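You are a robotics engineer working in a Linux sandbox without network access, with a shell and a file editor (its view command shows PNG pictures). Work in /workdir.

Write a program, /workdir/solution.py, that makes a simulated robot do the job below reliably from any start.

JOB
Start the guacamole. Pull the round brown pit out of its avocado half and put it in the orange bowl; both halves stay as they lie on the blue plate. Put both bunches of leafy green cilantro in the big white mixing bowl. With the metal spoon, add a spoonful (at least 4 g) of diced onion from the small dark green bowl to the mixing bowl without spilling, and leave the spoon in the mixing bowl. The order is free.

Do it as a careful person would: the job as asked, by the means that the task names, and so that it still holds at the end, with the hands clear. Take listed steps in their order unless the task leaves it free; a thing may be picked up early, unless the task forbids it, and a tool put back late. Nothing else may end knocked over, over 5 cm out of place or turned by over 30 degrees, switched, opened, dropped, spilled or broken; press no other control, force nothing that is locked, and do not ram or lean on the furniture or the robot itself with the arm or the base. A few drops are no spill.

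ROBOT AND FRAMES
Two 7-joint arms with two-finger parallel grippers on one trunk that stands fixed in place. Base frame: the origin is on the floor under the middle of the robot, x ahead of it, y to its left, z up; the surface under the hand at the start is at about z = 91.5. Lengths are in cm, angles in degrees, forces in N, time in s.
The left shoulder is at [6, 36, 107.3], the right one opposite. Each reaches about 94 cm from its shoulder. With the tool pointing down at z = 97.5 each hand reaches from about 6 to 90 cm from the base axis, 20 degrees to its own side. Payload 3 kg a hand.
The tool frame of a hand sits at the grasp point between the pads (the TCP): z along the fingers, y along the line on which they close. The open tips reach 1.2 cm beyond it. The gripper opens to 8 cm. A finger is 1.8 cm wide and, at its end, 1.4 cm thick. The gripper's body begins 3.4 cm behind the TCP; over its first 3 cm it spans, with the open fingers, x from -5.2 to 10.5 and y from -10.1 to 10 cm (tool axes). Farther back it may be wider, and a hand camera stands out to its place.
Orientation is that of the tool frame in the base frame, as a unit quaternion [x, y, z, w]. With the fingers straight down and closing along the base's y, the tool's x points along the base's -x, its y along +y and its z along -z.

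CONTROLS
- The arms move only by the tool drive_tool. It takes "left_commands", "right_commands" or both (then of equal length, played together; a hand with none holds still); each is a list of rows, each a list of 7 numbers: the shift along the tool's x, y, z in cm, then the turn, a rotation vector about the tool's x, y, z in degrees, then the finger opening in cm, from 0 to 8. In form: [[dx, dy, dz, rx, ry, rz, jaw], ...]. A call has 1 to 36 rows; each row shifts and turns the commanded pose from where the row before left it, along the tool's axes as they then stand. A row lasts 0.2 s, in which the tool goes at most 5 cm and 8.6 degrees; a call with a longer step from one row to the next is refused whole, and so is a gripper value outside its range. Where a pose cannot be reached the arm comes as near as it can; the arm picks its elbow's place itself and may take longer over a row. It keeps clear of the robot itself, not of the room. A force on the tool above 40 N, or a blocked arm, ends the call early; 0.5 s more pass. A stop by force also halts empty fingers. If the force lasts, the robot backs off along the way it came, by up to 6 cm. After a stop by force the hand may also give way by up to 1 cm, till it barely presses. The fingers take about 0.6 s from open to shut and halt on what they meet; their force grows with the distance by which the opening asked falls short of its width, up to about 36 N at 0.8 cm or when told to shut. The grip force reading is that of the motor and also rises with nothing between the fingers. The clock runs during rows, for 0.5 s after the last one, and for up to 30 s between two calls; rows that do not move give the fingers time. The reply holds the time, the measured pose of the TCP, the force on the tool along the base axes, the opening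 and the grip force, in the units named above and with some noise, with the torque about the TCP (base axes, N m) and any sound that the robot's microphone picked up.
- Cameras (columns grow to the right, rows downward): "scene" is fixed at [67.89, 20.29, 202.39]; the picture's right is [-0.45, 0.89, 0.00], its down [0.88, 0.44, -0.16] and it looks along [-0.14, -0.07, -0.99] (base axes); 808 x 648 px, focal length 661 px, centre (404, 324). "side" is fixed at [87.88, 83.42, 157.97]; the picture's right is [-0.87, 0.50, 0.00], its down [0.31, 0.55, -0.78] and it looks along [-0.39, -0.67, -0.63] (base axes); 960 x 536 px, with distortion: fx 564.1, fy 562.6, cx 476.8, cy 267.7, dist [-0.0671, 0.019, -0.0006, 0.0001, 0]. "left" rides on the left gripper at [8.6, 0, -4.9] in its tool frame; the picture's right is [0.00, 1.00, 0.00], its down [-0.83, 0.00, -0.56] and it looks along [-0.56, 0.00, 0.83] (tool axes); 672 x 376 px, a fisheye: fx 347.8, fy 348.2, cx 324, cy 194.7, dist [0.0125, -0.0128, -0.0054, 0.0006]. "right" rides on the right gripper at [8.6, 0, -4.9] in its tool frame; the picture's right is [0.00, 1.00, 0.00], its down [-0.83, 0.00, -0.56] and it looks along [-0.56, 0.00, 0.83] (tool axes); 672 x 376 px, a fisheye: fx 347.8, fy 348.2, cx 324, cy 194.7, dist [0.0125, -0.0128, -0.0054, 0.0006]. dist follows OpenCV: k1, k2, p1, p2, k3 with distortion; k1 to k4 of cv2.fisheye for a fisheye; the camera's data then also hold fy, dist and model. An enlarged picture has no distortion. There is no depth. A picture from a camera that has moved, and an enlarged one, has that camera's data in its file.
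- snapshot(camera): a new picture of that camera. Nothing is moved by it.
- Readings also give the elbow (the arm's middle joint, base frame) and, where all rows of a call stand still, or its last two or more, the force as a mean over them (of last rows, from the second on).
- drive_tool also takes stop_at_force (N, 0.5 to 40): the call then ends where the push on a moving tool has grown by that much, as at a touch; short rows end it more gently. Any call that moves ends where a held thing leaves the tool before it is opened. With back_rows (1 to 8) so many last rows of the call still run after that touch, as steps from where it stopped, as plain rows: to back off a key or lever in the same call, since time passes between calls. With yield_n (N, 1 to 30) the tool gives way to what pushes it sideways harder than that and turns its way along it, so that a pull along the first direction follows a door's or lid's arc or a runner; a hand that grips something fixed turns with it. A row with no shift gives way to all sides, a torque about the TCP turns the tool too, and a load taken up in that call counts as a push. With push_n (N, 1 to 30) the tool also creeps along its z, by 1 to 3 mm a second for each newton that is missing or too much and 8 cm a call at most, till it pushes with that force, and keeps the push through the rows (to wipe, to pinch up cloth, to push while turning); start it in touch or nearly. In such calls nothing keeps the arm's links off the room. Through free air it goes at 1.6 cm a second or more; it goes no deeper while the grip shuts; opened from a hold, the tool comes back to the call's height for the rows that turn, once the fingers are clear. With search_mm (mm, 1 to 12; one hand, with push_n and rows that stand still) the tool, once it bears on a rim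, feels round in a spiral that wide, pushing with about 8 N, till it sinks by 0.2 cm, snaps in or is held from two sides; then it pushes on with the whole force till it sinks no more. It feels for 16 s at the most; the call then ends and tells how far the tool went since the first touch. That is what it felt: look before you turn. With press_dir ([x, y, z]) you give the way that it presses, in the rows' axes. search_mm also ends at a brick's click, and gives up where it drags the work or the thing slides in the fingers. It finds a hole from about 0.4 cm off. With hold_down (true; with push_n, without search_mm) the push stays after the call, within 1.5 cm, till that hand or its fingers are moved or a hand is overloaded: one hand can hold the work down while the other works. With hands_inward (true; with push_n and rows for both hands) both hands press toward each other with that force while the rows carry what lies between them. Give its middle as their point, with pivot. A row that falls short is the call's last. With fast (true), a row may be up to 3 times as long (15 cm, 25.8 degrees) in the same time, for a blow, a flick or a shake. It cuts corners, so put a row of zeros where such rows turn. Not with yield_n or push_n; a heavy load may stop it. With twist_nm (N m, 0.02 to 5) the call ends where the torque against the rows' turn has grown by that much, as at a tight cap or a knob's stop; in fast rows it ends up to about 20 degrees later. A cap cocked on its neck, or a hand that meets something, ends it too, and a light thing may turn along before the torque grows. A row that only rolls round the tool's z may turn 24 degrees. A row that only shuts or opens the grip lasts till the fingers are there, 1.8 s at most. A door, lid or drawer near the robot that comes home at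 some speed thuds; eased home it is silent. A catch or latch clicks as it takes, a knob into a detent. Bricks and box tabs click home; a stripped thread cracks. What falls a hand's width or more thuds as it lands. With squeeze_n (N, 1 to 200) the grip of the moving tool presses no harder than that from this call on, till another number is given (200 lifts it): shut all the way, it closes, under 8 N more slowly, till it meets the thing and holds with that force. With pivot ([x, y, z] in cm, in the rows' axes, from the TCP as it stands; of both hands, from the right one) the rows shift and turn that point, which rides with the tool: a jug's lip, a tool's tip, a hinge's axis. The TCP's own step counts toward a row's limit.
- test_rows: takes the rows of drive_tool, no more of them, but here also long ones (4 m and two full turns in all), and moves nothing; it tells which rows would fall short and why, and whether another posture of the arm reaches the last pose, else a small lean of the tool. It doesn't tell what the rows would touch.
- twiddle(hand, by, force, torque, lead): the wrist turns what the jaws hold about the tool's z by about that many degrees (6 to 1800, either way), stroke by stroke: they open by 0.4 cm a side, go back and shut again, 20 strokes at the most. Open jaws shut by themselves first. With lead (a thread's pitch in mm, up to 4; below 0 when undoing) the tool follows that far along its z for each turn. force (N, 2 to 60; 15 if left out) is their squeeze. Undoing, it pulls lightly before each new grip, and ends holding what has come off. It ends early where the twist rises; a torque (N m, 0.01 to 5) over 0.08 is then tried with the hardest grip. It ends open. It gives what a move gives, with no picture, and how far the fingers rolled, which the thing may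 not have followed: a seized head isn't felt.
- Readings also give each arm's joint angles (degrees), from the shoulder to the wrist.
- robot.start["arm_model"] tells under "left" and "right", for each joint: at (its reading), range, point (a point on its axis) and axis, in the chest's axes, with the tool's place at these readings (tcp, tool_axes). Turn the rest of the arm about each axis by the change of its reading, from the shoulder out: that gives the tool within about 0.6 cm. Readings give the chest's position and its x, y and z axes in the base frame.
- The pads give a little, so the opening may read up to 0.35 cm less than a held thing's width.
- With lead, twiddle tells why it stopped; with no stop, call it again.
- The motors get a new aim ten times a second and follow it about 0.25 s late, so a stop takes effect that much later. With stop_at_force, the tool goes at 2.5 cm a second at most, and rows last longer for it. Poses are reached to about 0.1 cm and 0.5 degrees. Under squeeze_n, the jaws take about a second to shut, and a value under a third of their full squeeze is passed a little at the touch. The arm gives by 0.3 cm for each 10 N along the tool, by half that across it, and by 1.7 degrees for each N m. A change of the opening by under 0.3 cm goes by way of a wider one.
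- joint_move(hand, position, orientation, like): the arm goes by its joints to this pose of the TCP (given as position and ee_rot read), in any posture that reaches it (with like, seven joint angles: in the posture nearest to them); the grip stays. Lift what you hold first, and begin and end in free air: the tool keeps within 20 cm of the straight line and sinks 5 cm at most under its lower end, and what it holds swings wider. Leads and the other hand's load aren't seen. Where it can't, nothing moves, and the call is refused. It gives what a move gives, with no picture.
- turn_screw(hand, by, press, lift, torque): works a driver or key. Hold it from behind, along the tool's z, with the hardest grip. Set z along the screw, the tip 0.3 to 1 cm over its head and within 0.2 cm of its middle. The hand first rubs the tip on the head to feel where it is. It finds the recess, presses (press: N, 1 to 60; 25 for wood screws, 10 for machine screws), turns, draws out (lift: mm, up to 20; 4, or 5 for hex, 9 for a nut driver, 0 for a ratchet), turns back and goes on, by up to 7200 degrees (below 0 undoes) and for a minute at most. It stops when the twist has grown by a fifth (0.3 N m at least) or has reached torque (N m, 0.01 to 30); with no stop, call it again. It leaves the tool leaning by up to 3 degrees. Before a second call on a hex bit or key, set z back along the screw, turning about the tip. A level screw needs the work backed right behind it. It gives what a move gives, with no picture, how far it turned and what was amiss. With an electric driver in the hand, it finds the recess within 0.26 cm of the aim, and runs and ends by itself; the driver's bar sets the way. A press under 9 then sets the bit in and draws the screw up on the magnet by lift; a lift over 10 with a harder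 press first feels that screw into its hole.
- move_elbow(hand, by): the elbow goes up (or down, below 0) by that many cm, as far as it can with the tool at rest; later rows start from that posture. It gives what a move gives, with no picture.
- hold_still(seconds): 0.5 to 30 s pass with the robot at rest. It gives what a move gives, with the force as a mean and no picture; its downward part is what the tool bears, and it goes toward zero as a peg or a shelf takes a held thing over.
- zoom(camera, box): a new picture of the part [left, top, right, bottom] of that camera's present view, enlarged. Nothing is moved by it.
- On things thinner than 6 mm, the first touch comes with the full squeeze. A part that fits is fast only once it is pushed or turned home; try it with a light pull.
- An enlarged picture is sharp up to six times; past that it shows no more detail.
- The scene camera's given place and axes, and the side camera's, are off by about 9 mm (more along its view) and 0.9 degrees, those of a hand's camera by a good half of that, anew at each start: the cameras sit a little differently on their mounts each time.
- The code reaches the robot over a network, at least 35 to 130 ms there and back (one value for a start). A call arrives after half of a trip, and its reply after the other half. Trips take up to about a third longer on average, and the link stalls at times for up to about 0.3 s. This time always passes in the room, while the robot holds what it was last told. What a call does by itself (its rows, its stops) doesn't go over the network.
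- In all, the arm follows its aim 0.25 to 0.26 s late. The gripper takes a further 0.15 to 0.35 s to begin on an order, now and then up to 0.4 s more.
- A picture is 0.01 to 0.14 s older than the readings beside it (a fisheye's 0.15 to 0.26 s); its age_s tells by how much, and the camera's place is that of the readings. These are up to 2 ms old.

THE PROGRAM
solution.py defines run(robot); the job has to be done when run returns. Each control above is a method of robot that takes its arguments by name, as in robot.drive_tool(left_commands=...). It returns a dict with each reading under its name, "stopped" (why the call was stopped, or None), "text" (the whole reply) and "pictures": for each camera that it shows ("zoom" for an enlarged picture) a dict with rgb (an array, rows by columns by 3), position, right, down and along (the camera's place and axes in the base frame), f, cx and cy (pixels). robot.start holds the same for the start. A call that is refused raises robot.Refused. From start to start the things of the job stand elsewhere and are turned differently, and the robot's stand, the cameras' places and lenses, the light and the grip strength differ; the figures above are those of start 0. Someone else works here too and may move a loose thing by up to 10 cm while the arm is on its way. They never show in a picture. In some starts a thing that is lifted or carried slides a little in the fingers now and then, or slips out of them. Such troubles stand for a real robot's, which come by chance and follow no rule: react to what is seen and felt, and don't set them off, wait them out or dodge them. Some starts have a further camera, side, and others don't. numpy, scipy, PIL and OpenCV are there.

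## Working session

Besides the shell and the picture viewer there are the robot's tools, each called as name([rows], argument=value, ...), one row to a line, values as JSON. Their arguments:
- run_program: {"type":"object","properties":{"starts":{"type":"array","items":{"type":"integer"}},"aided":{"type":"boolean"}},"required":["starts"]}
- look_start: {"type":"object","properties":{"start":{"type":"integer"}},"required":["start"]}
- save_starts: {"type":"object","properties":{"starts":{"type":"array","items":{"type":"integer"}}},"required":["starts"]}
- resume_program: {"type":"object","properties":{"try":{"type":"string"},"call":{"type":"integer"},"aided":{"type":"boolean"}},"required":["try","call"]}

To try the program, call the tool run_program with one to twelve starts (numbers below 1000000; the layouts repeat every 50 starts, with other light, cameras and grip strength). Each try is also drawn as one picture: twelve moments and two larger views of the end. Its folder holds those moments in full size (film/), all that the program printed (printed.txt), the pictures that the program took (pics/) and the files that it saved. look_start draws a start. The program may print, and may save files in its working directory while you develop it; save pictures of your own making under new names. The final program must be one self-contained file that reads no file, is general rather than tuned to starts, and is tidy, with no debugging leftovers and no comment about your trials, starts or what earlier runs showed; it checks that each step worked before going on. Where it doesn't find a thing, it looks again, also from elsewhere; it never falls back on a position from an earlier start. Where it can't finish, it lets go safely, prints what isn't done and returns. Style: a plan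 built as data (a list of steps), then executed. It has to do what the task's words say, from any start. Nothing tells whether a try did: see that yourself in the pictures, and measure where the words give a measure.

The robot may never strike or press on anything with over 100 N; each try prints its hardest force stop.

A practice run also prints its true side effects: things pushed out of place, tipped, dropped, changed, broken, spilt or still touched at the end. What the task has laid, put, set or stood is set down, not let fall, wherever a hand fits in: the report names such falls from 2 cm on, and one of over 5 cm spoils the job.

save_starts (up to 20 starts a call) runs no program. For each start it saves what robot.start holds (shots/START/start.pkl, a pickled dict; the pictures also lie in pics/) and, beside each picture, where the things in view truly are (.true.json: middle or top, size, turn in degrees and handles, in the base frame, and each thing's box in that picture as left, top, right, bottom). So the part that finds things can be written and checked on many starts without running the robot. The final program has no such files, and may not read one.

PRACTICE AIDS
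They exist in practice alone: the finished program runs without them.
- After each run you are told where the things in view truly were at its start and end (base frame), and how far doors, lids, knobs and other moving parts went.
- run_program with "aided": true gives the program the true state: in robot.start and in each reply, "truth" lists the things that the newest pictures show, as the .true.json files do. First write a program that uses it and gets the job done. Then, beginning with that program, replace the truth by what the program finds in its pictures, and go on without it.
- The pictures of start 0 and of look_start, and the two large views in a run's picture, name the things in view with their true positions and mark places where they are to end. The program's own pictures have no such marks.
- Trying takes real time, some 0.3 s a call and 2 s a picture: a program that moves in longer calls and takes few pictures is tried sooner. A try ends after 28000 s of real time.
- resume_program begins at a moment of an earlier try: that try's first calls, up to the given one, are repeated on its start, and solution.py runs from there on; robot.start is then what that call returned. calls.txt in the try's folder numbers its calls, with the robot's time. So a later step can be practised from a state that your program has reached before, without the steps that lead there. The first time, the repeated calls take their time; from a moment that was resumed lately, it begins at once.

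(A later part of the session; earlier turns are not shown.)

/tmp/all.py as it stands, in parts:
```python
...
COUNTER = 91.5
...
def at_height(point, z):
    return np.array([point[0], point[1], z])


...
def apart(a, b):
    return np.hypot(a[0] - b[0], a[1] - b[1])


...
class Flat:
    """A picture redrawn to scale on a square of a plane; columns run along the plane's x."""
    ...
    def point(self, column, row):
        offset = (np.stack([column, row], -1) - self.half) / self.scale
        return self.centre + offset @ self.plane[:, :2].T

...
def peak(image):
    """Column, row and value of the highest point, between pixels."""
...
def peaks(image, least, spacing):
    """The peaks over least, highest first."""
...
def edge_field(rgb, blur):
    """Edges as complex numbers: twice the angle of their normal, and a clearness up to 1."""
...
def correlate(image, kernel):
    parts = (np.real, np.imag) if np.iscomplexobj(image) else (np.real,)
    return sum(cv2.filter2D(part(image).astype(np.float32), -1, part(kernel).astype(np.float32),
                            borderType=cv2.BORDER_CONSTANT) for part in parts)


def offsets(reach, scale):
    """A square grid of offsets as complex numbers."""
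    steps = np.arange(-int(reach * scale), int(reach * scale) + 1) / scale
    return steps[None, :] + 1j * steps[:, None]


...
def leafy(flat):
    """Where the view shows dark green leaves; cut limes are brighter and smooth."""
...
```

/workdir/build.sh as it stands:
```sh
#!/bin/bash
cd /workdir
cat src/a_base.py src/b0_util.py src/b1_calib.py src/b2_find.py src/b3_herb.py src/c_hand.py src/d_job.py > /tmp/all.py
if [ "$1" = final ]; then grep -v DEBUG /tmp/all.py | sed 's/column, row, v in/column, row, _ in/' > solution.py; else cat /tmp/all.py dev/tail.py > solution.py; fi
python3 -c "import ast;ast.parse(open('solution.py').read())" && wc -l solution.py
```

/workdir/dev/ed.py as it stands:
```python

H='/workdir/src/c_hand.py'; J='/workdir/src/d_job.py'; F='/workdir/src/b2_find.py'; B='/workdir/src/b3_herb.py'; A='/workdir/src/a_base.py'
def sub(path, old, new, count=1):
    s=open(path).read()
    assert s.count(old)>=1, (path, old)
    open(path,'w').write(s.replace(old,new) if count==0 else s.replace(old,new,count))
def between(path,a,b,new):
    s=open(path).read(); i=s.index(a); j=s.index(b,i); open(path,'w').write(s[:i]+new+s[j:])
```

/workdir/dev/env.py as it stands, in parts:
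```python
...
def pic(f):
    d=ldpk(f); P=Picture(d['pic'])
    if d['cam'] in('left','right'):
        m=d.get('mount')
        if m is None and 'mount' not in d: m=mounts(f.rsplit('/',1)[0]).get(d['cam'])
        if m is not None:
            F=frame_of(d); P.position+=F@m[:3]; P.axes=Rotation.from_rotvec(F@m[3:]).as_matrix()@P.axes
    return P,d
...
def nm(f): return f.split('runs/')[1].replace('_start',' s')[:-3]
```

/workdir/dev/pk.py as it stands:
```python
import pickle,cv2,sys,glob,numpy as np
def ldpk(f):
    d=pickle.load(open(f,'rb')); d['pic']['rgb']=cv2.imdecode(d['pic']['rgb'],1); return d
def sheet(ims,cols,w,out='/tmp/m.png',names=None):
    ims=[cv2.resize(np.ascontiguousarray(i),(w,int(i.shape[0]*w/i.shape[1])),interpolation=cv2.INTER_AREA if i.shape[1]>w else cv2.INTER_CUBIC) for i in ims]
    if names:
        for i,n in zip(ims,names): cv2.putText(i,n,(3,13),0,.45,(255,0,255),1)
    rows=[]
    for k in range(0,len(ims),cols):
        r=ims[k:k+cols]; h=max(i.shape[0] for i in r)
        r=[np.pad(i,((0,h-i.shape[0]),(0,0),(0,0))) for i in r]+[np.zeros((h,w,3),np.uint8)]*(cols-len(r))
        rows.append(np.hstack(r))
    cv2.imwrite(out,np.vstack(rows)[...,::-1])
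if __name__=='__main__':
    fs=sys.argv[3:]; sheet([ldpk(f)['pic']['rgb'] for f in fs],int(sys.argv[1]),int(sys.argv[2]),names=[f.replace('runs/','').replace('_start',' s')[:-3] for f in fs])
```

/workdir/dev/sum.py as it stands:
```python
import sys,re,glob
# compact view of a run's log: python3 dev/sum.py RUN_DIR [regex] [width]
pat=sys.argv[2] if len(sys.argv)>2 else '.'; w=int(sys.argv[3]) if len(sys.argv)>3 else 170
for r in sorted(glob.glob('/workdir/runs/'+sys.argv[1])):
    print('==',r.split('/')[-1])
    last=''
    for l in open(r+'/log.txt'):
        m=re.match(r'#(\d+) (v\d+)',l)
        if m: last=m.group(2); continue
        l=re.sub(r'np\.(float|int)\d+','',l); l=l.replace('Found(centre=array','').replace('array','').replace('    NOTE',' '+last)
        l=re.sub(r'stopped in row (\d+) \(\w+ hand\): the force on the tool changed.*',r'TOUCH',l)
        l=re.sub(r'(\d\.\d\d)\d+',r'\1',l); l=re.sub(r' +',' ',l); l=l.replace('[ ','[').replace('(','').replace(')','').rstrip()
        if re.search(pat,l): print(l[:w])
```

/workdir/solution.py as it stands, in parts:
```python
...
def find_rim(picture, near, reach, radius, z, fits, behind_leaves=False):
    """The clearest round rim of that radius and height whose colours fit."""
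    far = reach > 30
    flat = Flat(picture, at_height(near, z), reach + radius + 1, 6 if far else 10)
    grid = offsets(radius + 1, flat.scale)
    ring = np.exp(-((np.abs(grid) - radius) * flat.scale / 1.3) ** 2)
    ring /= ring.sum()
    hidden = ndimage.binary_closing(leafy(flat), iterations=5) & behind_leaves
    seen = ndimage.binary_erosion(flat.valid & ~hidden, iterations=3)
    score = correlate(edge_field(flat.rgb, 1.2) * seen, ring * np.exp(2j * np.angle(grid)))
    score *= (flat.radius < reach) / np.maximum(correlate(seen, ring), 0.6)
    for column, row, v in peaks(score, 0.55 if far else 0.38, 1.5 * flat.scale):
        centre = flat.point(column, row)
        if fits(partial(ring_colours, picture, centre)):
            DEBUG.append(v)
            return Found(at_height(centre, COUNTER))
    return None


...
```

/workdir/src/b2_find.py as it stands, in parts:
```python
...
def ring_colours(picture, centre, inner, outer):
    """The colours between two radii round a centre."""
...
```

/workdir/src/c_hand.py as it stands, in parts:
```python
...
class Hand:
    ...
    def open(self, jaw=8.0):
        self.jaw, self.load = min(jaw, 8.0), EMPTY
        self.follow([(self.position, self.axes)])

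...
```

```bash
cd /workdir; cat > /tmp/t.py <<'E'
exec(open('/workdir/dev/env.py').read())
import re
for r in sorted(glob.glob('/workdir/runs/038_start*')):
    log=open(r+'/log.txt').read()
    last=re.findall(r'NOTE mixing bowl Found\(centre=array\(\[([-\d. ]+),([-\d. ]+),',log)[-1]; c=np.array([float(last[0]),float(last[1]),COUNTER])
    for f in sorted(glob.glob(r+'/v*_put_bunch.pk')):
        P,d=pic(f)
        if d['read']['right_position'][2]>111: continue
        flat = Flat(P, at_height(c, COUNTER+9.1), 13 + 10.8 + 1, 10)
        grid = offsets(11.8, flat.scale); ring = np.exp(-((np.abs(grid) - 10.8) * flat.scale / 1.3) ** 2); ring /= ring.sum()
        hidden = ndimage.binary_closing(leafy(flat), iterations=5)
        seen = ndimage.binary_erosion(flat.valid & ~hidden, iterations=3)
        sc = correlate(edge_field(flat.rgb, 1.2) * seen, ring * np.exp(2j * np.angle(grid))); vis=correlate(seen, ring)
        out=[]
        for fl in (0.6,0.4):
            s=sc*(flat.radius<13)/np.maximum(vis,fl); pk=list(peaks(s,0.2,15))[:2]
            out.append([(round(float(v),2),round(float(apart(flat.point(x,y),c)),1)) for x,y,v in pk])
        x,y,_=peak(s); wall=ring_colours(P,flat.point(x,y),9.3,10.4)
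        wh=(wall.saturation < 0.42) & (wall.value > 0.3) & (wall.redness > -0.15); lf=(wall.hue>58)&(wall.hue<170)&(wall.saturation>0.42)
        print(nm(f)[4:12],'vis %.2f'%vis[int(y),int(x)],out,'white %.2f of nonleaf %.2f'%(wh.mean(),wh.sum()/max(1,(~lf).sum())))
E
python3 /tmp/t.py
```

```text
s34/v31_ vis 0.62 [[(0.58, 0.2), (0.32, 1.6)], [(0.58, 0.2), (0.35, 1.6)]] white 0.59 of nonleaf 0.93
s34/v39_ vis 0.46 [[(0.52, 0.8), (0.29, 1.4)], [(0.67, 0.7), (0.39, 1.5)]] white 0.50 of nonleaf 0.97
s35/v31_ vis 0.58 [[(0.7, 0.1), (0.31, 1.4)], [(0.71, 0.1), (0.37, 1.4)]] white 0.60 of nonleaf 0.92
s35/v38_ vis 0.50 [[(0.58, 0.3), (0.25, 1.8)], [(0.68, 0.4), (0.31, 1.9)]] white 0.48 of nonleaf 0.90
s36/v32_ vis 0.50 [[(0.42, 0.7), (0.32, 0.8)], [(0.5, 0.7), (0.42, 2.2)]] white 0.56 of nonleaf 0.87
s36/v39_ vis 0.39 [[(0.26, 0.8), (0.22, 4.4)], [(0.39, 0.8), (0.32, 4.4)]] white 0.38 of nonleaf 0.81
s36/v44_ vis 0.39 [[(0.33, 0.8), (0.22, 9.9)], [(0.49, 0.8), (0.32, 9.9)]] white 0.43 of nonleaf 0.88
s36/v49_ vis 0.40 [[(0.34, 0.9)], [(0.51, 0.9), (0.3, 3.7)]] white 0.43 of nonleaf 0.89
s36/v54_ vis 0.33 [[(0.39, 1.0), (0.24, 3.8)], [(0.59, 1.0), (0.36, 3.8)]] white 0.43 of nonleaf 0.82
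s36/v55_ vis 0.42 [[(0.39, 0.8), (0.26, 2.8)], [(0.56, 0.8), (0.37, 2.7)]] white 0.50 of nonleaf 0.85
s37/v38_ vis 0.64 [[(0.71, 0.2), (0.37, 1.6)], [(0.71, 0.2), (0.38, 1.6)]] white 0.57 of nonleaf 0.94
s37/v45_ vis 0.53 [[(0.67, 0.3), (0.28, 1.3)], [(0.69, 0.4), (0.35, 1.3)]] white 0.41 of nonleaf 0.83
s38/v45_ vis 0.69 [[(0.6, 0.2), (0.35, 1.5)], [(0.6, 0.2), (0.35, 1.5)]] white 0.62 of nonleaf 0.94
s38/v53_ vis 0.42 [[(0.55, 0.5), (0.27, 1.2)], [(0.74, 0.6), (0.33, 1.5)]] white 0.47 of nonleaf 0.92
s39/v32_ vis 0.56 [[(0.67, 0.3), (0.36, 1.8)], [(0.71, 0.3), (0.39, 1.3)]] white 0.65 of nonleaf 0.95
s39/v40_ vis 0.38 [[(0.46, 0.5), (0.21, 1.2)], [(0.69, 0.5), (0.32, 1.2)]] white 0.39 of nonleaf 0.83
s40/v31_ vis 0.70 [[(0.62, 0.1), (0.38, 1.5)], [(0.62, 0.1), (0.38, 1.5)]] white 0.61 of nonleaf 0.95
s40/v38_ vis 0.60 [[(0.71, 0.2), (0.29, 1.4)], [(0.71, 0.3), (0.34, 1.3)]] white 0.46 of nonleaf 0.90
s41/v33_ vis 0.62 [[(0.67, 0.0), (0.36, 1.6)], [(0.67, 0.0), (0.39, 1.6)]] white 0.66 of nonleaf 0.91
s41/v41_ vis 0.45 [[(0.55, 0.5), (0.24, 1.5)], [(0.73, 0.5), (0.32, 1.5)]] white 0.46 of nonleaf 0.89
s42/v52_ vis 0.58 [[(0.64, 0.3), (0.35, 1.8)], [(0.66, 0.3), (0.37, 1.3)]] white 0.68 of nonleaf 0.93
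s42/v60_ vis 0.42 [[(0.52, 0.3), (0.34, 1.7)], [(0.69, 0.5), (0.44, 1.2)]] white 0.39 of nonleaf 0.95
s43/v36_ vis 0.71 [[(0.56, 0.1), (0.32, 1.5)], [(0.56, 0.1), (0.32, 1.5)]] white 0.63 of nonleaf 0.92
s43/v44_ vis 0.60 [[(0.64, 0.2), (0.26, 1.5)], [(0.64, 0.2), (0.3, 1.7)]] white 0.61 of nonleaf 0.89
s44/v31_ vis 0.72 [[(0.63, 0.1), (0.29, 1.6)], [(0.63, 0.1), (0.29, 1.6)]] white 0.64 of nonleaf 0.92
s44/v39_ vis 0.41 [[(0.49, 0.7), (0.23, 1.0)], [(0.72, 0.7), (0.33, 1.1)]] white 0.42 of nonleaf 0.89
s45/v31_ vis 0.64 [[(0.54, 0.1), (0.31, 1.6)], [(0.54, 0.1), (0.31, 1.6)]] white 0.61 of nonleaf 0.87
s45/v38_ vis 0.47 [[(0.53, 0.8), (0.23, 12.8)], [(0.68, 0.8), (0.31, 1.5)]] white 0.46 of nonleaf 0.89
```

```bash
cd /workdir; python3 - <<'E'
exec(open('dev/ed.py').read())
sub(F,'np.maximum(correlate(seen, ring), 0.6)','np.maximum(correlate(seen, ring), 0.6 if far else 0.45)')
E
./build.sh; python3 -m pyflakes solution.py 2>/dev/null | head
```

```text
1428 solution.py
```

run_program(starts=[46,57,60,70,75,76,79,80,86,87,88,92])

```text
start 46: the program ran to its end; ended at 538 s after 231 calls; force stops 0; side effects: cilantro bunch was let fall 3 cm into its place; picture: runs/045_start46/film.png
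truly, at the start (base frame, cm): avocado pit middle [72.0, 35.2, 95.3], turned 180.0 degrees; serving bowl middle [46.7, 33.0, 94.3], turned 148.0 degrees; cilantro bunch middle [64.8, -26.5, 96.7], turned -180.0 degrees; mixing bowl middle [72.0, 14.5, 96.3], turned -180.0 degrees; cilantro bunch middle [64.1, -32.1, 97.3], turned 180.0 degrees; spoon middle [42.8, 11.7, 92.4], turned -94.0 degrees; onion prep bowl middle [52.6, 12.3, 94.0], turned 90.0 degrees; unpitted avocado flesh middle [70.8, 35.0, 93.6], turned -172.0 degrees; avocado skin middle [70.8, 35.0, 93.5], turned -172.0 degrees; pitted avocado flesh middle [70.9, 43.0, 93.6], turned 12.0 degrees; avocado skin middle [70.9, 43.0, 93.5], turned 12.0 degrees; cutting board middle [67.4, -24.0, 92.5], turned -179.0 degrees; blue plate middle [71.0, 39.0, 92.5], turned 180.0 degrees; lime half middle [60.4, -37.8, 94.8], turned -140.0 degrees; red onion middle [77.5, -19.7, 96.8], turned -160.0 degrees; lime half middle [66.8, -38.4, 94.8], turned -180.0 degrees
truly, at the end (base frame, cm): avocado pit middle [46.7, 33.2, 94.1], turned 180.0 degrees; serving bowl middle [46.7, 33.0, 94.3], turned 148.0 degrees; cilantro bunch middle [67.4, 15.2, 97.2], turned -132.0 degrees; mixing bowl middle [72.1, 14.5, 96.3], turned -179.0 degrees; cilantro bunch middle [72.7, 11.5, 100.1], turned -153.0 degrees; spoon middle [71.4, 13.0, 96.5], turned 43.0 degrees; onion prep bowl middle [52.6, 12.3, 94.0], turned 90.0 degrees; lime half middle [60.4, -37.8, 94.8], turned -140.0 degrees; avocado middle [50.0, 75.0, 94.7], turned 180.0 degrees
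truly, parts that move: dishwasher power button slides from 0 (shut) to 2 (open) mm: -0 at the start, -0 to -0 on the way, -0 at the end; dishwasher start button slides from 0 (shut) to 2 (open) mm: -0 at the start, -0 to -0 on the way, -0 at the end; kettle switch turns from 0 (shut) to 14 (open) degrees: 0 at the start, 0 to 0 on the way, 0 at the end; kettle lid turns from 0 (shut) to 82 (open) degrees: -0 at the start, -0 to -0 on the way, -0 at the end
Trouble with the first bunch of cilantro in the mixing bowl: the fingers don't get down beside the cilantro.
Trouble with the second bunch of cilantro in the mixing bowl: the right hand stopped in row 6 (right hand): the held thing left the tool; the commanded pose is now the measured one.
Every step is done and checked.

start 57: the program ran to its end; ended at 361 s after 172 calls; force stops 0; side effects: none; picture: runs/045_start57/film.png
truly, at the start (base frame, cm): avocado pit middle [72.0, 35.2, 95.3], turned 180.0 degrees; serving bowl middle [45.2, 31.8, 94.3], turned -20.0 degrees; cilantro bunch middle [64.8, -26.5, 96.7], turned -180.0 degrees; mixing bowl middle [72.0, 14.5, 96.3], turned -180.0 degrees; cilantro bunch middle [64.1, -32.1, 97.3], turned 180.0 degrees; spoon middle [40.9, 8.5, 92.4], turned 111.0 degrees; onion prep bowl middle [54.5, 12.0, 94.0], turned -180.0 degrees; unpitted avocado flesh middle [70.8, 35.0, 93.6], turned -172.0 degrees; avocado skin middle [70.8, 35.0, 93.5], turned -172.0 degrees; pitted avocado flesh middle [70.9, 43.0, 93.6], turned 12.0 degrees; avocado skin middle [70.9, 43.0, 93.5], turned 12.0 degrees; blue plate middle [71.0, 39.0, 92.5], turned 180.0 degrees; cutting board middle [67.4, -24.0, 92.5], turned -179.0 degrees
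truly, at the end (base frame, cm): avocado pit middle [45.3, 31.7, 94.1], turned -180.0 degrees; serving bowl middle [45.2, 31.8, 94.3], turned -20.0 degrees; cilantro bunch middle [65.9, 17.0, 98.1], turned -141.0 degrees; mixing bowl middle [72.0, 14.5, 96.3], turned 180.0 degrees; cilantro bunch middle [71.0, 9.7, 100.4], turned -169.0 degrees; spoon middle [70.7, 13.8, 96.4], turned 41.0 degrees; onion prep bowl middle [54.5, 12.0, 94.0], turned -180.0 degrees; lime half middle [60.4, -37.8, 94.8], turned -140.0 degrees; avocado middle [50.0, 75.0, 94.7], turned 180.0 degrees
truly, parts that move: dishwasher start button slides from 0 (shut) to 2 (open) mm: -0 at the start, -0 to -0 on the way, -0 at the end; kettle switch turns from 0 (shut) to 14 (open) degrees: 0 at the start, 0 to 0 on the way, 0 at the end; dishwasher power button slides from 0 (shut) to 2 (open) mm: -0 at the start, -0 to -0 on the way, -0 at the end; kettle lid turns from 0 (shut) to 82 (open) degrees: -0 at the start, -0 to -0 on the way, -0 at the end
Every step is done and checked.

start 60: the program ran to its end; ended at 420 s after 195 calls; force stops 0; side effects: none; picture: runs/045_start60/film.png
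truly, at the start (base frame, cm): avocado pit middle [77.0, 35.2, 95.3], turned 180.0 degrees; serving bowl middle [53.4, 45.5, 94.3], turned 143.0 degrees; cilantro bunch middle [69.8, -26.5, 96.7], turned 180.0 degrees; mixing bowl middle [77.0, 14.5, 96.3], turned 180.0 degrees; cilantro bunch middle [69.1, -32.1, 97.3], turned 180.0 degrees; spoon middle [48.4, 13.7, 92.4], turned 84.0 degrees; onion prep bowl middle [59.5, 12.0, 94.0], turned 180.0 degrees
truly, at the end (base frame, cm): avocado pit middle [53.3, 45.2, 94.1], turned -180.0 degrees; serving bowl middle [53.4, 45.5, 94.3], turned 143.0 degrees; cilantro bunch middle [71.8, 15.7, 97.4], turned -137.0 degrees; mixing bowl middle [77.0, 14.5, 96.3], turned -180.0 degrees; cilantro bunch middle [77.1, 10.2, 100.3], turned -157.0 degrees; spoon middle [74.9, 12.0, 97.4], turned 38.0 degrees; onion prep bowl middle [59.5, 12.0, 94.0], turned 180.0 degrees; lime half middle [65.4, -37.8, 94.8], turned -140.0 degrees
truly, parts that move: kettle switch turns from 0 (shut) to 14 (open) degrees: 0 at the start, 0 to 0 on the way, 0 at the end; dishwasher power button slides from 0 (shut) to 2 (open) mm: -0 at the start, -0 to -0 on the way, -0 at the end; dishwasher start button slides from 0 (shut) to 2 (open) mm: -0 at the start, -0 to -0 on the way, -0 at the end; kettle lid turns from 0 (shut) to 82 (open) degrees: -0 at the start, -0 to -0 on the way, -0 at the end
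Trouble with a spoonful of onion and the spoon in the mixing bowl: the left hand stopped in row 7 (left hand): the held thing left the tool; the commanded pose is now the measured one.
Every step is done and checked.

start 70: the program ran to its end; ended at 445 s after 197 calls; force stops 0; side effects: none; picture: runs/045_start70/film.png
truly, at the start (base frame, cm): avocado pit middle [77.0, 25.2, 95.3], turned 180.0 degrees; serving bowl middle [52.9, 31.4, 94.3], turned 121.0 degrees; cilantro bunch middle [69.8, -36.5, 96.7], turned -180.0 degrees; mixing bowl middle [77.0, 4.5, 96.3], turned -180.0 degrees; cilantro bunch middle [69.1, -42.1, 97.3], turned 180.0 degrees; spoon middle [52.4, 11.5, 92.4], turned 177.0 degrees; onion prep bowl middle [59.5, 2.0, 94.0], turned -180.0 degrees; cutting board middle [72.4, -34.0, 92.5], turned -179.0 degrees; lime half middle [65.4, -47.8, 94.8], turned -140.0 degrees; red onion middle [82.5, -29.7, 96.8], turned -160.0 degrees; lime half middle [71.8, -48.4, 94.8], turned -180.0 degrees; pepper shaker middle [83.6, -40.3, 98.0], turned -95.0 degrees; unpitted avocado flesh middle [75.8, 25.0, 93.6], turned -172.0 degrees; salt shaker middle [80.6, -46.2, 98.0], turned -95.0 degrees; avocado skin middle [75.8, 25.0, 93.5], turned -172.0 degrees; pitted avocado flesh middle [75.9, 33.0, 93.6], turned 12.0 degrees
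truly, at the end (base frame, cm): avocado pit middle [52.9, 31.2, 94.1], turned -180.0 degrees; serving bowl middle [52.9, 31.4, 94.3], turned 121.0 degrees; cilantro bunch middle [71.8, 6.6, 97.3], turned -145.0 degrees; mixing bowl middle [77.0, 4.5, 96.3], turned -180.0 degrees; cilantro bunch middle [75.5, 0.3, 100.4], turned -170.0 degrees; spoon middle [74.5, 2.3, 97.4], turned 32.0 degrees; onion prep bowl middle [59.5, 2.0, 94.0], turned -180.0 degrees; avocado middle [55.0, 65.0, 94.7], turned 180.0 degrees; lime half middle [65.4, -47.8, 94.8], turned -140.0 degrees
truly, parts that move: kettle switch turns from 0 (shut) to 14 (open) degrees: 0 at the start, 0 to 0 on the way, 0 at the end; kettle lid turns from 0 (shut) to 82 (open) degrees: -0 at the start, -0 to -0 on the way, -0 at the end; dishwasher power button slides from 0 (shut) to 2 (open) mm: -0 at the start, -0 to -0 on the way, -0 at the end; dishwasher start button slides from 0 (shut) to 2 (open) mm: -0 at the start, -0 to -0 on the way, -0 at the end
Every step is done and checked.

start 75: the program ran to its end; ended at 372 s after 170 calls; force stops 0; side effects: none; picture: runs/045_start75/film.png
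truly, at the start (base frame, cm): avocado pit middle [72.0, 40.2, 95.3], turned 180.0 degrees; serving bowl middle [48.0, 48.9, 94.3], turned -74.0 degrees; cilantro bunch middle [64.8, -21.5, 96.7], turned 180.0 degrees; mixing bowl middle [72.0, 19.5, 96.3], turned 180.0 degrees; cilantro bunch middle [64.1, -27.1, 97.3], turned 180.0 degrees; spoon middle [40.7, 21.8, 92.4], turned -122.0 degrees; onion prep bowl middle [54.5, 17.0, 94.0], turned 180.0 degrees; cutting board middle [67.3, -19.0, 92.5], turned -179.0 degrees; red onion middle [77.5, -14.7, 96.8], turned -160.0 degrees; lime half middle [60.4, -32.8, 94.8], turned -140.0 degrees; pepper shaker middle [78.6, -25.3, 98.0], turned -95.0 degrees; salt shaker middle [75.6, -31.2, 98.0], turned -95.0 degrees; lime half middle [66.8, -33.4, 94.8], turned 180.0 degrees; honey bottle middle [92.0, -22.2, 98.1], turned 55.0 degrees; kettle switch middle [85.7, 3.8, 95.3], turned to 0.0 degrees (shut 0.0, open 14.0); unpitted avocado flesh middle [70.8, 40.0, 93.6], turned -172.0 degrees
truly, at the end (base frame, cm): avocado pit middle [48.0, 48.8, 94.1], turned -180.0 degrees; serving bowl middle [48.0, 48.9, 94.3], turned -74.0 degrees; cilantro bunch middle [67.0, 21.9, 97.3], turned -148.0 degrees; mixing bowl middle [72.0, 19.5, 96.3], turned 180.0 degrees; cilantro bunch middle [71.3, 15.7, 100.3], turned -163.0 degrees; spoon middle [70.0, 17.0, 97.4], turned 37.0 degrees; onion prep bowl middle [54.5, 17.0, 94.0], turned 180.0 degrees; lime half middle [60.4, -32.8, 94.8], turned -140.0 degrees
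truly, parts that move: kettle switch turns from 0 (shut) to 14 (open) degrees: 0 at the start, 0 to 0 on the way, 0 at the end; kettle lid turns from 0 (shut) to 82 (open) degrees: -0 at the start, -0 to -0 on the way, -0 at the end; dishwasher power button slides from 0 (shut) to 2 (open) mm: -0 at the start, -0 to -0 on the way, -0 at the end; dishwasher start button slides from 0 (shut) to 2 (open) mm: -0 at the start, -0 to -0 on the way, -0 at the end
Every step is done and checked.

start 76: the program ran to its end; ended at 722 s after 294 calls; force stops 1, the hardest at 40 N; side effects: mixing bowl was pushed out of place; tub lid was pushed out of place; picture: runs/045_start76/film.png
truly, at the start (base frame, cm): avocado pit middle [77.0, 35.2, 95.3], turned 180.0 degrees; serving bowl middle [51.1, 41.6, 94.3], turned 149.0 degrees; cilantro bunch middle [69.8, -26.5, 96.7], turned 180.0 degrees; mixing bowl middle [77.0, 14.5, 96.3], turned 180.0 degrees; cilantro bunch middle [69.1, -32.1, 97.3], turned 180.0 degrees; spoon middle [46.6, 15.7, 92.4], turned 117.0 degrees; onion prep bowl middle [59.5, 12.0, 94.0], turned 180.0 degrees; unpitted avocado flesh middle [75.8, 35.0, 93.6], turned -172.0 degrees; avocado skin middle [75.8, 35.0, 93.5], turned -172.0 degrees; pitted avocado flesh middle [75.9, 43.0, 93.6], turned 12.0 degrees; avocado skin middle [75.9, 43.0, 93.5], turned 12.0 degrees; blue plate middle [76.0, 39.0, 92.5], turned 180.0 degrees
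truly, at the end (base frame, cm): avocado pit middle [51.2, 41.6, 94.1], turned -180.0 degrees; serving bowl middle [51.1, 41.6, 94.3], turned 149.0 degrees; cilantro bunch middle [69.8, -24.5, 96.7], turned -172.0 degrees; mixing bowl middle [87.7, 16.3, 96.3], turned 178.0 degrees; cilantro bunch middle [69.4, -32.4, 97.3], turned -179.0 degrees; spoon middle [43.4, 25.3, 92.0], turned 3.0 degrees; onion prep bowl middle [59.7, 12.1, 94.0], turned 178.0 degrees; lime half middle [65.4, -37.8, 94.8], turned -140.0 degrees
truly, parts that move: dishwasher power button slides from 0 (shut) to 2 (open) mm: -0 at the start, -0 to -0 on the way, -0 at the end; dishwasher start button slides from 0 (shut) to 2 (open) mm: -0 at the start, -0 to -0 on the way, -0 at the end; kettle switch turns from 0 (shut) to 14 (open) degrees: 0 at the start, 0 to 0 on the way, 0 at the end; kettle lid turns from 0 (shut) to 82 (open) degrees: -0 at the start, -0 to -0 on the way, -0 at the end
Trouble with a spoonful of onion and the spoon in the mixing bowl: the left hand stopped in row 1 (left hand): the force on the tool passed its limit at 40 N (the readings are from after the stop); the commanded pose is now the measured one.
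Trouble with a spoonful of onion and the spoon in the mixing bowl: the left hand stopped in row 18 (left hand): the held thing left the tool; the commanded pose is now the measured one.
Trouble with a spoonful of onion and the spoon in the mixing bowl: the spoon isn't firm in the fingers.
Trouble with a spoonful of onion and the spoon in the mixing bowl: the left hand can't reach [ 79.  16. 106.].
Trouble with a spoonful of onion and the spoon in the mixing bowl: the left hand can't reach [ 79.  15. 106.].
Trouble with a spoonful of onion and the spoon in the mixing bowl: the left hand stopped in row 14 (left hand): the held thing left the tool; the commanded pose is now the measured one.
Trouble with the first bunch of cilantro in the mixing bowl: the right hand can't reach [ 90.   8. 110.].
Trouble with the first bunch of cilantro in the mixing bowl: the right hand can't reach [ 90.   8. 110.].
Trouble with the first bunch of cilantro in the mixing bowl: the right hand can't reach [ 90.   8. 110.].
Trouble with the first bunch of cilantro in the mixing bowl: the right hand can't reach [ 90.   8. 110.].
Trouble with the first bunch of cilantro in the mixing bowl: the right hand can't reach [ 90.   8. 110.].
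Trouble with the first bunch of cilantro in the mixing bowl: the right hand can't reach [ 90.   8. 110.].
Trouble with the second bunch of cilantro in the mixing bowl: the right hand can't reach [ 90.   8. 110.].
Trouble with the second bunch of cilantro in the mixing bowl: the right hand can't reach [ 90.   8. 110.].
Trouble with the second bunch of cilantro in the mixing bowl: the right hand can't reach [ 90.   8. 110.].
Trouble with the second bunch of cilantro in the mixing bowl: the right hand can't reach [ 90.   8. 110.].
Trouble with the second bunch of cilantro in the mixing bowl: the right hand can't reach [ 90.   8. 110.].
Trouble with the second bunch of cilantro in the mixing bowl: the right hand can't reach [ 90.   8. 110.].
Not done: a spoonful of onion and the spoon in the mixing bowl; the first bunch of cilantro in the mixing bowl; the second bunch of cilantro in the mixing bowl.

start 79: the program ran to its end; ended at 373 s after 169 calls; force stops 0; side effects: none; picture: runs/045_start79/film.png
truly, at the start (base frame, cm): avocado pit middle [77.0, 30.2, 95.3], turned 180.0 degrees; serving bowl middle [49.6, 28.5, 94.3], turned -141.0 degrees; cilantro bunch middle [69.8, -31.5, 96.7], turned 180.0 degrees; mixing bowl middle [77.0, 9.5, 96.3], turned 180.0 degrees; cilantro bunch middle [69.1, -37.1, 97.3], turned 180.0 degrees; spoon middle [44.9, 4.3, 92.4], turned -71.0 degrees; onion prep bowl middle [59.0, 9.8, 94.0], turned 1.0 degrees; unpitted avocado flesh middle [75.8, 30.0, 93.6], turned -172.0 degrees; avocado skin middle [75.8, 30.0, 93.5], turned -172.0 degrees; blue plate middle [76.0, 34.0, 92.5], turned 180.0 degrees; pitted avocado flesh middle [75.9, 38.0, 93.6], turned 12.0 degrees; avocado skin middle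 [75.9, 38.0, 93.5], turned 12.0 degrees; red onion middle [82.5, -24.7, 96.8], turned -160.0 degrees; cutting board middle [72.3, -29.0, 92.5], turned -179.0 degrees; lime half middle [65.4, -42.8, 94.8], turned -140.0 degrees; pepper shaker middle [83.6, -35.3, 98.0], turned -95.0 degrees
truly, at the end (base frame, cm): avocado pit middle [49.7, 28.4, 94.1], turned 180.0 degrees; serving bowl middle [49.6, 28.5, 94.3], turned -141.0 degrees; cilantro bunch middle [72.4, 12.0, 97.3], turned -151.0 degrees; mixing bowl middle [77.0, 9.5, 96.3], turned 180.0 degrees; cilantro bunch middle [76.4, 4.7, 100.4], turned -165.0 degrees; spoon middle [74.7, 6.5, 97.5], turned 34.0 degrees; onion prep bowl middle [59.0, 9.8, 94.0], turned 1.0 degrees; avocado middle [55.0, 70.0, 94.7], turned 180.0 degrees; lime half middle [65.4, -42.8, 94.8], turned -140.0 degrees
truly, parts that move: dishwasher power button slides from 0 (shut) to 2 (open) mm: -0 at the start, -0 to -0 on the way, -0 at the end; kettle switch turns from 0 (shut) to 14 (open) degrees: 0 at the start, 0 to 0 on the way, 0 at the end; dishwasher start button slides from 0 (shut) to 2 (open) mm: -0 at the start, -0 to -0 on the way, -0 at the end; kettle lid turns from 0 (shut) to 82 (open) degrees: -0 at the start, -0 to -0 on the way, -0 at the end
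Every step is done and checked.

start 80: the program ran to its end; ended at 382 s after 179 calls; force stops 0; side effects: none; picture: runs/045_start80/film.png
truly, at the start (base frame, cm): avocado pit middle [77.0, 35.2, 95.3], turned 180.0 degrees; serving bowl middle [52.6, 37.1, 94.3], turned 148.0 degrees; cilantro bunch middle [69.8, -26.5, 96.7], turned 180.0 degrees; mixing bowl middle [77.0, 14.5, 96.3], turned 180.0 degrees; cilantro bunch middle [69.1, -32.1, 97.3], turned 180.0 degrees; spoon middle [48.8, 15.4, 92.4], turned 85.0 degrees; onion prep bowl middle [59.5, 12.0, 94.0], turned 180.0 degrees; cutting board middle [72.3, -24.0, 92.5], turned -179.0 degrees; unpitted avocado flesh middle [75.8, 35.0, 93.6], turned -172.0 degrees
truly, at the end (base frame, cm): avocado pit middle [52.6, 37.0, 94.1], turned 180.0 degrees; serving bowl middle [52.6, 37.1, 94.3], turned 148.0 degrees; cilantro bunch middle [71.7, 16.4, 97.3], turned -141.0 degrees; mixing bowl middle [77.0, 14.5, 96.3], turned 180.0 degrees; cilantro bunch middle [76.1, 11.1, 100.0], turned -169.0 degrees; spoon middle [74.5, 12.4, 97.4], turned 34.0 degrees; onion prep bowl middle [59.5, 12.0, 94.0], turned 180.0 degrees; lime half middle [65.4, -37.8, 94.8], turned -140.0 degrees
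truly, parts that move: kettle switch turns from 0 (shut) to 14 (open) degrees: 0 at the start, 0 to 0 on the way, 0 at the end; dishwasher power button slides from 0 (shut) to 2 (open) mm: -0 at the start, -0 to -0 on the way, -0 at the end; dishwasher start button slides from 0 (shut) to 2 (open) mm: -0 at the start, -0 to -0 on the way, -0 at the end; kettle lid turns from 0 (shut) to 82 (open) degrees: -0 at the start, -0 to -0 on the way, -0 at the end
Every step is done and checked.

start 86: the program ran to its end; ended at 374 s after 173 calls; force stops 0; side effects: none; picture: runs/045_start86/film.png
truly, at the start (base frame, cm): avocado pit middle [72.0, 30.2, 95.3], turned 180.0 degrees; serving bowl middle [46.2, 32.1, 94.3], turned -70.0 degrees; cilantro bunch middle [64.8, -31.5, 96.7], turned 180.0 degrees; mixing bowl middle [72.0, 9.5, 96.3], turned 180.0 degrees; cilantro bunch middle [64.1, -37.1, 97.3], turned 180.0 degrees; spoon middle [41.9, 10.6, 92.4], turned -114.0 degrees; onion prep bowl middle [54.5, 7.0, 94.0], turned 180.0 degrees; red onion middle [77.5, -24.7, 96.8], turned -160.0 degrees; cutting board middle [67.3, -29.0, 92.5], turned -179.0 degrees; lime half middle [60.4, -42.8, 94.8], turned -140.0 degrees; pepper shaker middle [78.6, -35.3, 98.0], turned -95.0 degrees; salt shaker middle [75.6, -41.2, 98.0], turned -95.0 degrees; lime half middle [66.8, -43.4, 94.8], turned 180.0 degrees
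truly, at the end (base frame, cm): avocado pit middle [46.1, 32.0, 94.1], turned 180.0 degrees; serving bowl middle [46.2, 32.1, 94.3], turned -70.0 degrees; cilantro bunch middle [66.9, 11.2, 97.2], turned -140.0 degrees; mixing bowl middle [72.0, 9.5, 96.3], turned 180.0 degrees; cilantro bunch middle [72.4, 9.3, 100.8], turned -144.0 degrees; spoon middle [70.7, 7.3, 97.1], turned 32.0 degrees; onion prep bowl middle [54.5, 7.0, 94.0], turned 180.0 degrees; lime half middle [60.4, -42.8, 94.8], turned -140.0 degrees; avocado middle [50.0, 70.0, 94.7], turned 180.0 degrees; lime half middle [67.0, -43.5, 94.8], turned 179.0 degrees
truly, parts that move: kettle switch turns from 0 (shut) to 14 (open) degrees: 0 at the start, 0 to 0 on the way, 0 at the end; dishwasher power button slides from 0 (shut) to 2 (open) mm: -0 at the start, -0 to -0 on the way, -0 at the end; dishwasher start button slides from 0 (shut) to 2 (open) mm: -0 at the start, -0 to -0 on the way, -0 at the end; kettle lid turns from 0 (shut) to 82 (open) degrees: -0 at the start, -0 to -0 on the way, -0 at the end
Every step is done and checked.

start 87: the program ran to its end; ended at 361 s after 172 calls; force stops 0; side effects: none; picture: runs/045_start87/film.png
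truly, at the start (base frame, cm): avocado pit middle [77.0, 35.2, 95.3], turned 180.0 degrees; serving bowl middle [52.9, 33.0, 94.3], turned 160.0 degrees; cilantro bunch middle [69.8, -26.5, 96.7], turned 180.0 degrees; mixing bowl middle [77.0, 14.5, 96.3], turned 180.0 degrees; cilantro bunch middle [69.1, -32.1, 97.3], turned 180.0 degrees; spoon middle [48.1, 12.8, 92.4], turned 89.0 degrees; onion prep bowl middle [59.5, 12.0, 94.0], turned 180.0 degrees
truly, at the end (base frame, cm): avocado pit middle [52.8, 32.7, 94.1], turned -180.0 degrees; serving bowl middle [52.9, 33.0, 94.3], turned 160.0 degrees; cilantro bunch middle [71.1, 17.6, 98.0], turned -147.0 degrees; mixing bowl middle [77.0, 14.5, 96.3], turned 180.0 degrees; cilantro bunch middle [78.0, 10.5, 100.5], turned -155.0 degrees; spoon middle [75.9, 13.5, 96.4], turned 44.0 degrees; onion prep bowl middle [59.5, 12.0, 94.0], turned 180.0 degrees; lime half middle [65.4, -37.8, 94.8], turned -140.0 degrees
truly, parts that move: dishwasher power button slides from 0 (shut) to 2 (open) mm: -0 at the start, -0 to -0 on the way, -0 at the end; dishwasher start button slides from 0 (shut) to 2 (open) mm: -0 at the start, -0 to -0 on the way, -0 at the end; kettle switch turns from 0 (shut) to 14 (open) degrees: 0 at the start, 0 to 0 on the way, 0 at the end; kettle lid turns from 0 (shut) to 82 (open) degrees: -0 at the start, -0 to -0 on the way, -0 at the end
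Every step is done and checked.

start 88: the program ran to its end; ended at 366 s after 173 calls; force stops 0; side effects: none; picture: runs/045_start88/film.png
truly, at the start (base frame, cm): avocado pit middle [77.0, 35.2, 95.3], turned 180.0 degrees; serving bowl middle [51.9, 43.8, 94.3], turned 95.0 degrees; cilantro bunch middle [69.8, -26.5, 96.7], turned 180.0 degrees; mixing bowl middle [77.0, 14.5, 96.3], turned 180.0 degrees; cilantro bunch middle [69.1, -32.1, 97.3], turned 180.0 degrees; spoon middle [45.6, 8.1, 92.4], turned 111.0 degrees; onion prep bowl middle [58.3, 11.5, 94.0], turned -80.0 degrees; lime half middle [65.4, -37.8, 94.8], turned -140.0 degrees; cutting board middle [72.3, -24.0, 92.5], turned -179.0 degrees; red onion middle [82.5, -19.7, 96.8], turned -160.0 degrees; lime half middle [71.8, -38.4, 94.8], turned 180.0 degrees; pepper shaker middle [83.6, -30.3, 98.0], turned -95.0 degrees; salt shaker middle [80.6, -36.2, 98.0], turned -95.0 degrees; unpitted avocado flesh middle [75.8, 35.0, 93.6], turned -172.0 degrees; avocado skin middle [75.8, 35.0, 93.5], turned -172.0 degrees; pitted avocado flesh middle [75.9, 43.0, 93.6], turned 12.0 degrees
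truly, at the end (base frame, cm): avocado pit middle [52.0, 44.1, 94.1], turned -180.0 degrees; serving bowl middle [51.9, 43.8, 94.3], turned 95.0 degrees; cilantro bunch middle [71.8, 16.4, 97.3], turned -141.0 degrees; mixing bowl middle [77.0, 14.5, 96.3], turned 180.0 degrees; cilantro bunch middle [77.4, 11.8, 100.0], turned -163.0 degrees; spoon middle [74.6, 12.6, 97.4], turned 32.0 degrees; onion prep bowl middle [58.3, 11.5, 94.0], turned -80.0 degrees; lime half middle [65.4, -37.8, 94.8], turned -140.0 degrees
truly, parts that move: dishwasher power button slides from 0 (shut) to 2 (open) mm: -0 at the start, -0 to -0 on the way, -0 at the end; dishwasher start button slides from 0 (shut) to 2 (open) mm: -0 at the start, -0 to -0 on the way, -0 at the end; kettle switch turns from 0 (shut) to 14 (open) degrees: 0 at the start, 0 to 0 on the way, 0 at the end; kettle lid turns from 0 (shut) to 82 (open) degrees: -0 at the start, -0 to -0 on the way, -0 at the end
Every step is done and checked.

start 92: the program ran to its end; ended at 447 s after 193 calls; force stops 0; side effects: none; picture: runs/045_start92/film.png
truly, at the start (base frame, cm): avocado pit middle [72.0, 35.2, 95.3], turned 180.0 degrees; serving bowl middle [48.7, 46.5, 94.3], turned 69.0 degrees; cilantro bunch middle [64.8, -26.5, 96.7], turned -180.0 degrees; mixing bowl middle [72.0, 14.5, 96.3], turned -180.0 degrees; cilantro bunch middle [64.1, -32.1, 97.3], turned 180.0 degrees; spoon middle [43.2, 23.6, 92.4], turned -75.0 degrees; onion prep bowl middle [54.5, 12.0, 94.0], turned -180.0 degrees; unpitted avocado flesh middle [70.8, 35.0, 93.6], turned -172.0 degrees; avocado skin middle [70.8, 35.0, 93.5], turned -172.0 degrees; pitted avocado flesh middle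 [70.9, 43.0, 93.6], turned 12.0 degrees; avocado skin middle [70.9, 43.0, 93.5], turned 12.0 degrees; blue plate middle [71.0, 39.0, 92.5], turned 180.0 degrees
truly, at the end (base frame, cm): avocado pit middle [48.8, 46.4, 94.1], turned 180.0 degrees; serving bowl middle [48.7, 46.5, 94.3], turned 69.0 degrees; cilantro bunch middle [67.0, 16.0, 97.3], turned -138.0 degrees; mixing bowl middle [72.0, 14.5, 96.3], turned -180.0 degrees; cilantro bunch middle [72.5, 14.1, 100.6], turned -141.0 degrees; spoon middle [71.6, 12.5, 96.5], turned 36.0 degrees; onion prep bowl middle [54.5, 12.0, 94.0], turned -180.0 degrees; lime half middle [60.4, -37.8, 94.8], turned -140.0 degrees; avocado middle [50.0, 75.0, 94.7], turned 180.0 degrees
truly, parts that move: dishwasher power button slides from 0 (shut) to 2 (open) mm: -0 at the start, -0 to -0 on the way, -0 at the end; dishwasher start button slides from 0 (shut) to 2 (open) mm: -0 at the start, -0 to -0 on the way, -0 at the end; cutlery drawer slides from 0 (shut) to 360 (open) mm: 0 at the start, 0 to 0 on the way, 0 at the end; kettle switch turns from 0 (shut) to 14 (open) degrees: 0 at the start, 0 to 0 on the way, 0 at the end; kettle lid turns from 0 (shut) to 82 (open) degrees: -0 at the start, -0 to -0 on the way, -0 at the end
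Trouble with a spoonful of onion and the spoon in the mixing bowl: the spoon isn't firm in the fingers.
Every step is done and checked.
```

```bash
cd /workdir; python3 dev/sum.py '045_start76' '.' 200 | sed -n '48,112p' | sed -E 's/travel<approach</TA</; s/<take_spoon//; s/<add_onion//; s/ F \[-?[01]\.[0-9], -?[01]\.[0-9], -?[01]\.[0-9]\]//' | cut -c1-165
```

```text
 v14 spoon [46.54, 15.9 , 91.5 ], yaw=117.40 [0.65]
#47 97.4 TA<hover_over_spoon [47.84 13.19 105.2 ] w 2.97 [-7 11 45 110 -21 96 -19]
 v15 spoon [46.56, 15.93, 91.5 ], yaw=117.55 [0.67]
 v15 room -5.17 []
 v15 turn 117.55, -166, -0.62 []
#49 100.3 move<rise<travel<turn_spoon [47.84 13.3 109.52] w 2.97 [-7 8 45 106 -19 101 -21]
#50 103.3 travel<turn_spoon [46.17 16.62 104.69] w 2.97 [-8 -19 33 140 12 57 -46]
#51 104.9 travel<descend_on_spoon<grip_spoon<turn_spoon [46.09 16.62 97.67] w 2.97 [-9 -12 35 145 10 45 -44]
#52 105.9 settle<descend_on_spoon<grip_spoon<turn_spoon [46.23 16.62 97.72] w 2.97 [-9 -11 35 144 10 46 -44]
#53 109.9 move<lower<descend_on_spoon<grip_spoon<turn_spoon [46.24 16.66 93.67] w 2.97 [-10 -6 36 146 6 38 -41]
#54 111.1 grip<grip_spoon<turn_spoon [46.25 16.65 93.68] w 0.54 [-10 -6 36 146 6 38 -41]
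#55 111.9 grip<grip_spoon<turn_spoon [46.25 16.65 93.68] w 0.54 [-10 -6 36 146 6 38 -41]
#56 113.5 move<turn_spoon [46.21 16.6 95.74] w 0.54 [-9 -9 35 146 8 42 -42]
#57 115.1 move<rise<travel<turn_spoon [46.26 16.67 101.12] w 0.54 [-10 -16 35 142 12 52 -46]
#58 121.7 travel<turn_spoon [47.18 15.28 96.66] w 0.54 [11 -6 15 142 3 44 -204]
#59 125.0 move<lower<turn_spoon [47.15 15.25 93.74] w 0.54 [11 -3 15 144 2 39 -203]
#60 126.0 open<turn_spoon [47.16 15.26 93.74] w 2.95 [11 -3 15 144 2 39 -203]
#61 128.0 move<rise<TA<hover_over_spoon [47.08 15.41 109.54] w 2.95 [9 -17 17 132 6 64 -206]
#62 135.8 TA<hover_over_spoon [45.3 17.39 109.38] w 2.95 [-37 -15 50 124 26 89 31]
#63 140.0 TA<hover_over_spoon [44.5 18.17 105.01] w 2.95 [-37 -48 51 155 78 63 86]
 v16 spoon [46.71, 15.88, 91.5 ], yaw=311.97 [0.48]
#65 143.6 travel<descend_on_spoon<level_spoon [44.64 18.05 97.06] w 0.01 [-41 -38 63 157 89 53 75]
#66 144.6 settle<descend_on_spoon<level_spoon [44.78 18.08 97.08] w 0.01 [-41 -38 63 157 90 52 75]
#67 148.1 move<lower<descend_on_spoon<level_spoon [44.84 18.11 94. ] w 0.01 [-46 -34 70 157 94 48 69] TOUCH
 v16 pressed 0.90 []
#68 150.1 move<level_spoon [44.8 18.16 95.5 ] w 0.01 [-43 -36 66 157 92 50 72]
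#69 152.1 TA<hover_over_spoon [44.72 18.15 105.08] w 2.98 [-36 -47 51 155 78 62 86]
 v17 spoon [46.47, 15.52, 91.5 ], yaw=309.93 [0.46]
 v17 room -0.19 []
#71 155.7 travel<descend_on_spoon<grip_spoon [44.57 17.86 97.09] w 2.98 [-40 -38 63 158 90 52 75]
#72 156.7 settle<descend_on_spoon<grip_spoon [44.52 17.84 97.1 ] w 2.98 [-40 -38 63 158 89 52 75]
#73 160.8 move<lower<descend_on_spoon<grip_spoon [44.47 17.79 93.06] w 2.98 [-46 -32 71 157 96 47 68]
#74 162.6 grip<grip_spoon [44.5 17.8 93.1] w 0.22 [-46 -32 71 157 95 47 68]
#75 163.4 grip<grip_spoon [44.49 17.8 93.1 ] w 0.22 F [0.2, -0.4, 2.1] [-46 -32 71 157 95 47 68]
#76 164.5 open<grip<grip_spoon [44.46 17.82 93.03] w 3.02 [-46 -32 71 157 95 47 68] stopped in row 1 left hand: the force on the tool passed its limit at 40 N the re
#77 166.6 wait<free_hand [44.46 17.82 93.05] w 2.31 [-46 -32 71 157 95 47 68]
#78 167.6 open<free_hand [44.46 17.82 93.05] w 3.83 [-46 -32 71 157 95 47 68]
#79 169.8 move<rise<free_hand [44.63 17.94 109.45] w 3.83 [-35 -50 46 152 72 67 91]
#80 174.8 travel<park<wide_views<survey [35.03 48.15 126.19] w 3.83 [-27 -42 3 128 2 94 -25]
 v18 spoon [45.26, 15.1 , 91.5 ], yaw=323.11 [0.69]
#82 185.7 TA<look_down_on [55.41 13.12 110.5 ] w 3.83 [23 -14 1 141 -16 20 -156]
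 v19 onion bowl [59.58, 11.99, 91.5 ], yaw=0.0 [0.79]
#84 188.8 TA<hover_over_spoon [42.78 16.95 105.18] w 3.02 [37 -35 -13 168 -8 11 -182]
 v20 spoon [46.57, 15.66, 91.5 ], yaw=322.38 [0.50]
#86 191.7 TA<hover_over_spoon [44.13 17.62 105.04] w 3.02 [36 -32 -14 167 -9 10 -182]
 v21 spoon [46.65, 15.58, 91.5 ], yaw=322.48 [0.49]
 v21 room -0.11 []
 v21 turn 322.48, 4, 0.44 []
#88 194.6 move<rise<travel<turn_spoon [44.17 17.52 109.57] w 3.02 [36 -38 -13 163 -9 19 -181]
#89 197.6 travel<turn_spoon [47.41 15.16 104.76] w 3.02 [41 -13 -14 136 -4 56 -188]
#90 199.2 travel<descend_on_spoon<grip_spoon<turn_spoon [47.22 15.2 97.76] w 3.02 [41 -7 -14 142 -2 45 -189]
#91 200.2 settle<descend_on_spoon<grip_spoon<turn_spoon [47.31 15.1 97.67] w 3.02 [41 -7 -14 142 -2 45 -189]
#92 204.2 move<lower<descend_on_spoon<grip_spoon<turn_spoon [47.38 15.01 93.57] w 3.02 [41 -2 -14 143 0 39 -190]
#93 205.4 grip<grip_spoon<turn_spoon [47.37 15.02 93.57] w 0.55 [41 -2 -14 143 0 39 -190]
#94 206.3 grip<grip_spoon<turn_spoon [47.37 15.02 93.57] w 0.55 [41 -2 -14 143 0 39 -190]
#95 207.9 move<turn_spoon [47.39 15.05 95.58] w 0.55 [41 -4 -14 142 -1 42 -190]
#96 209.1 travel<turn_spoon [47.4 15.14 96.61] w 0.55 [40 -6 -14 142 -2 44 -186]
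#97 212.3 move<lower<turn_spoon [47.37 15.06 93.65] w 0.55 [40 -2 -14 143 -1 39 -186]
#98 213.6 open<turn_spoon [47.36 15.08 93.65] w 2.97 [40 -2 -14 143 -1 39 -186]
#99 215.6 move<rise<TA<hover_over_spoon [47.44 15.06 109.4 ] w 2.97 [39 -16 -12 132 -3 64 -184]
#100 218.6 TA<hover_over_spoon [44.22 17.2 105.08] w 2.97 [36 -32 -14 166 -9 10 -182]
 v22 spoon [46.74, 15.72, 91.5 ], yaw=328.21 [0.55]
#102 222.2 travel<descend_on_spoon<level_spoon [44.37 17.36 96.99] w 0.0 [40 -16 -18 170 -10 -8 -181]
#103 223.2 settle<descend_on_spoon<level_spoon [44.18 17.22 97.08] w 0.0 [38 -16 -16 170 -10 -9 -181]
#104 226.7 move<lower<descend_on_spoon<level_spoon [44.15 17.22 93.98] w 0.0 [40 -8 -20 170 -12 -17 -179] TOUCH
```

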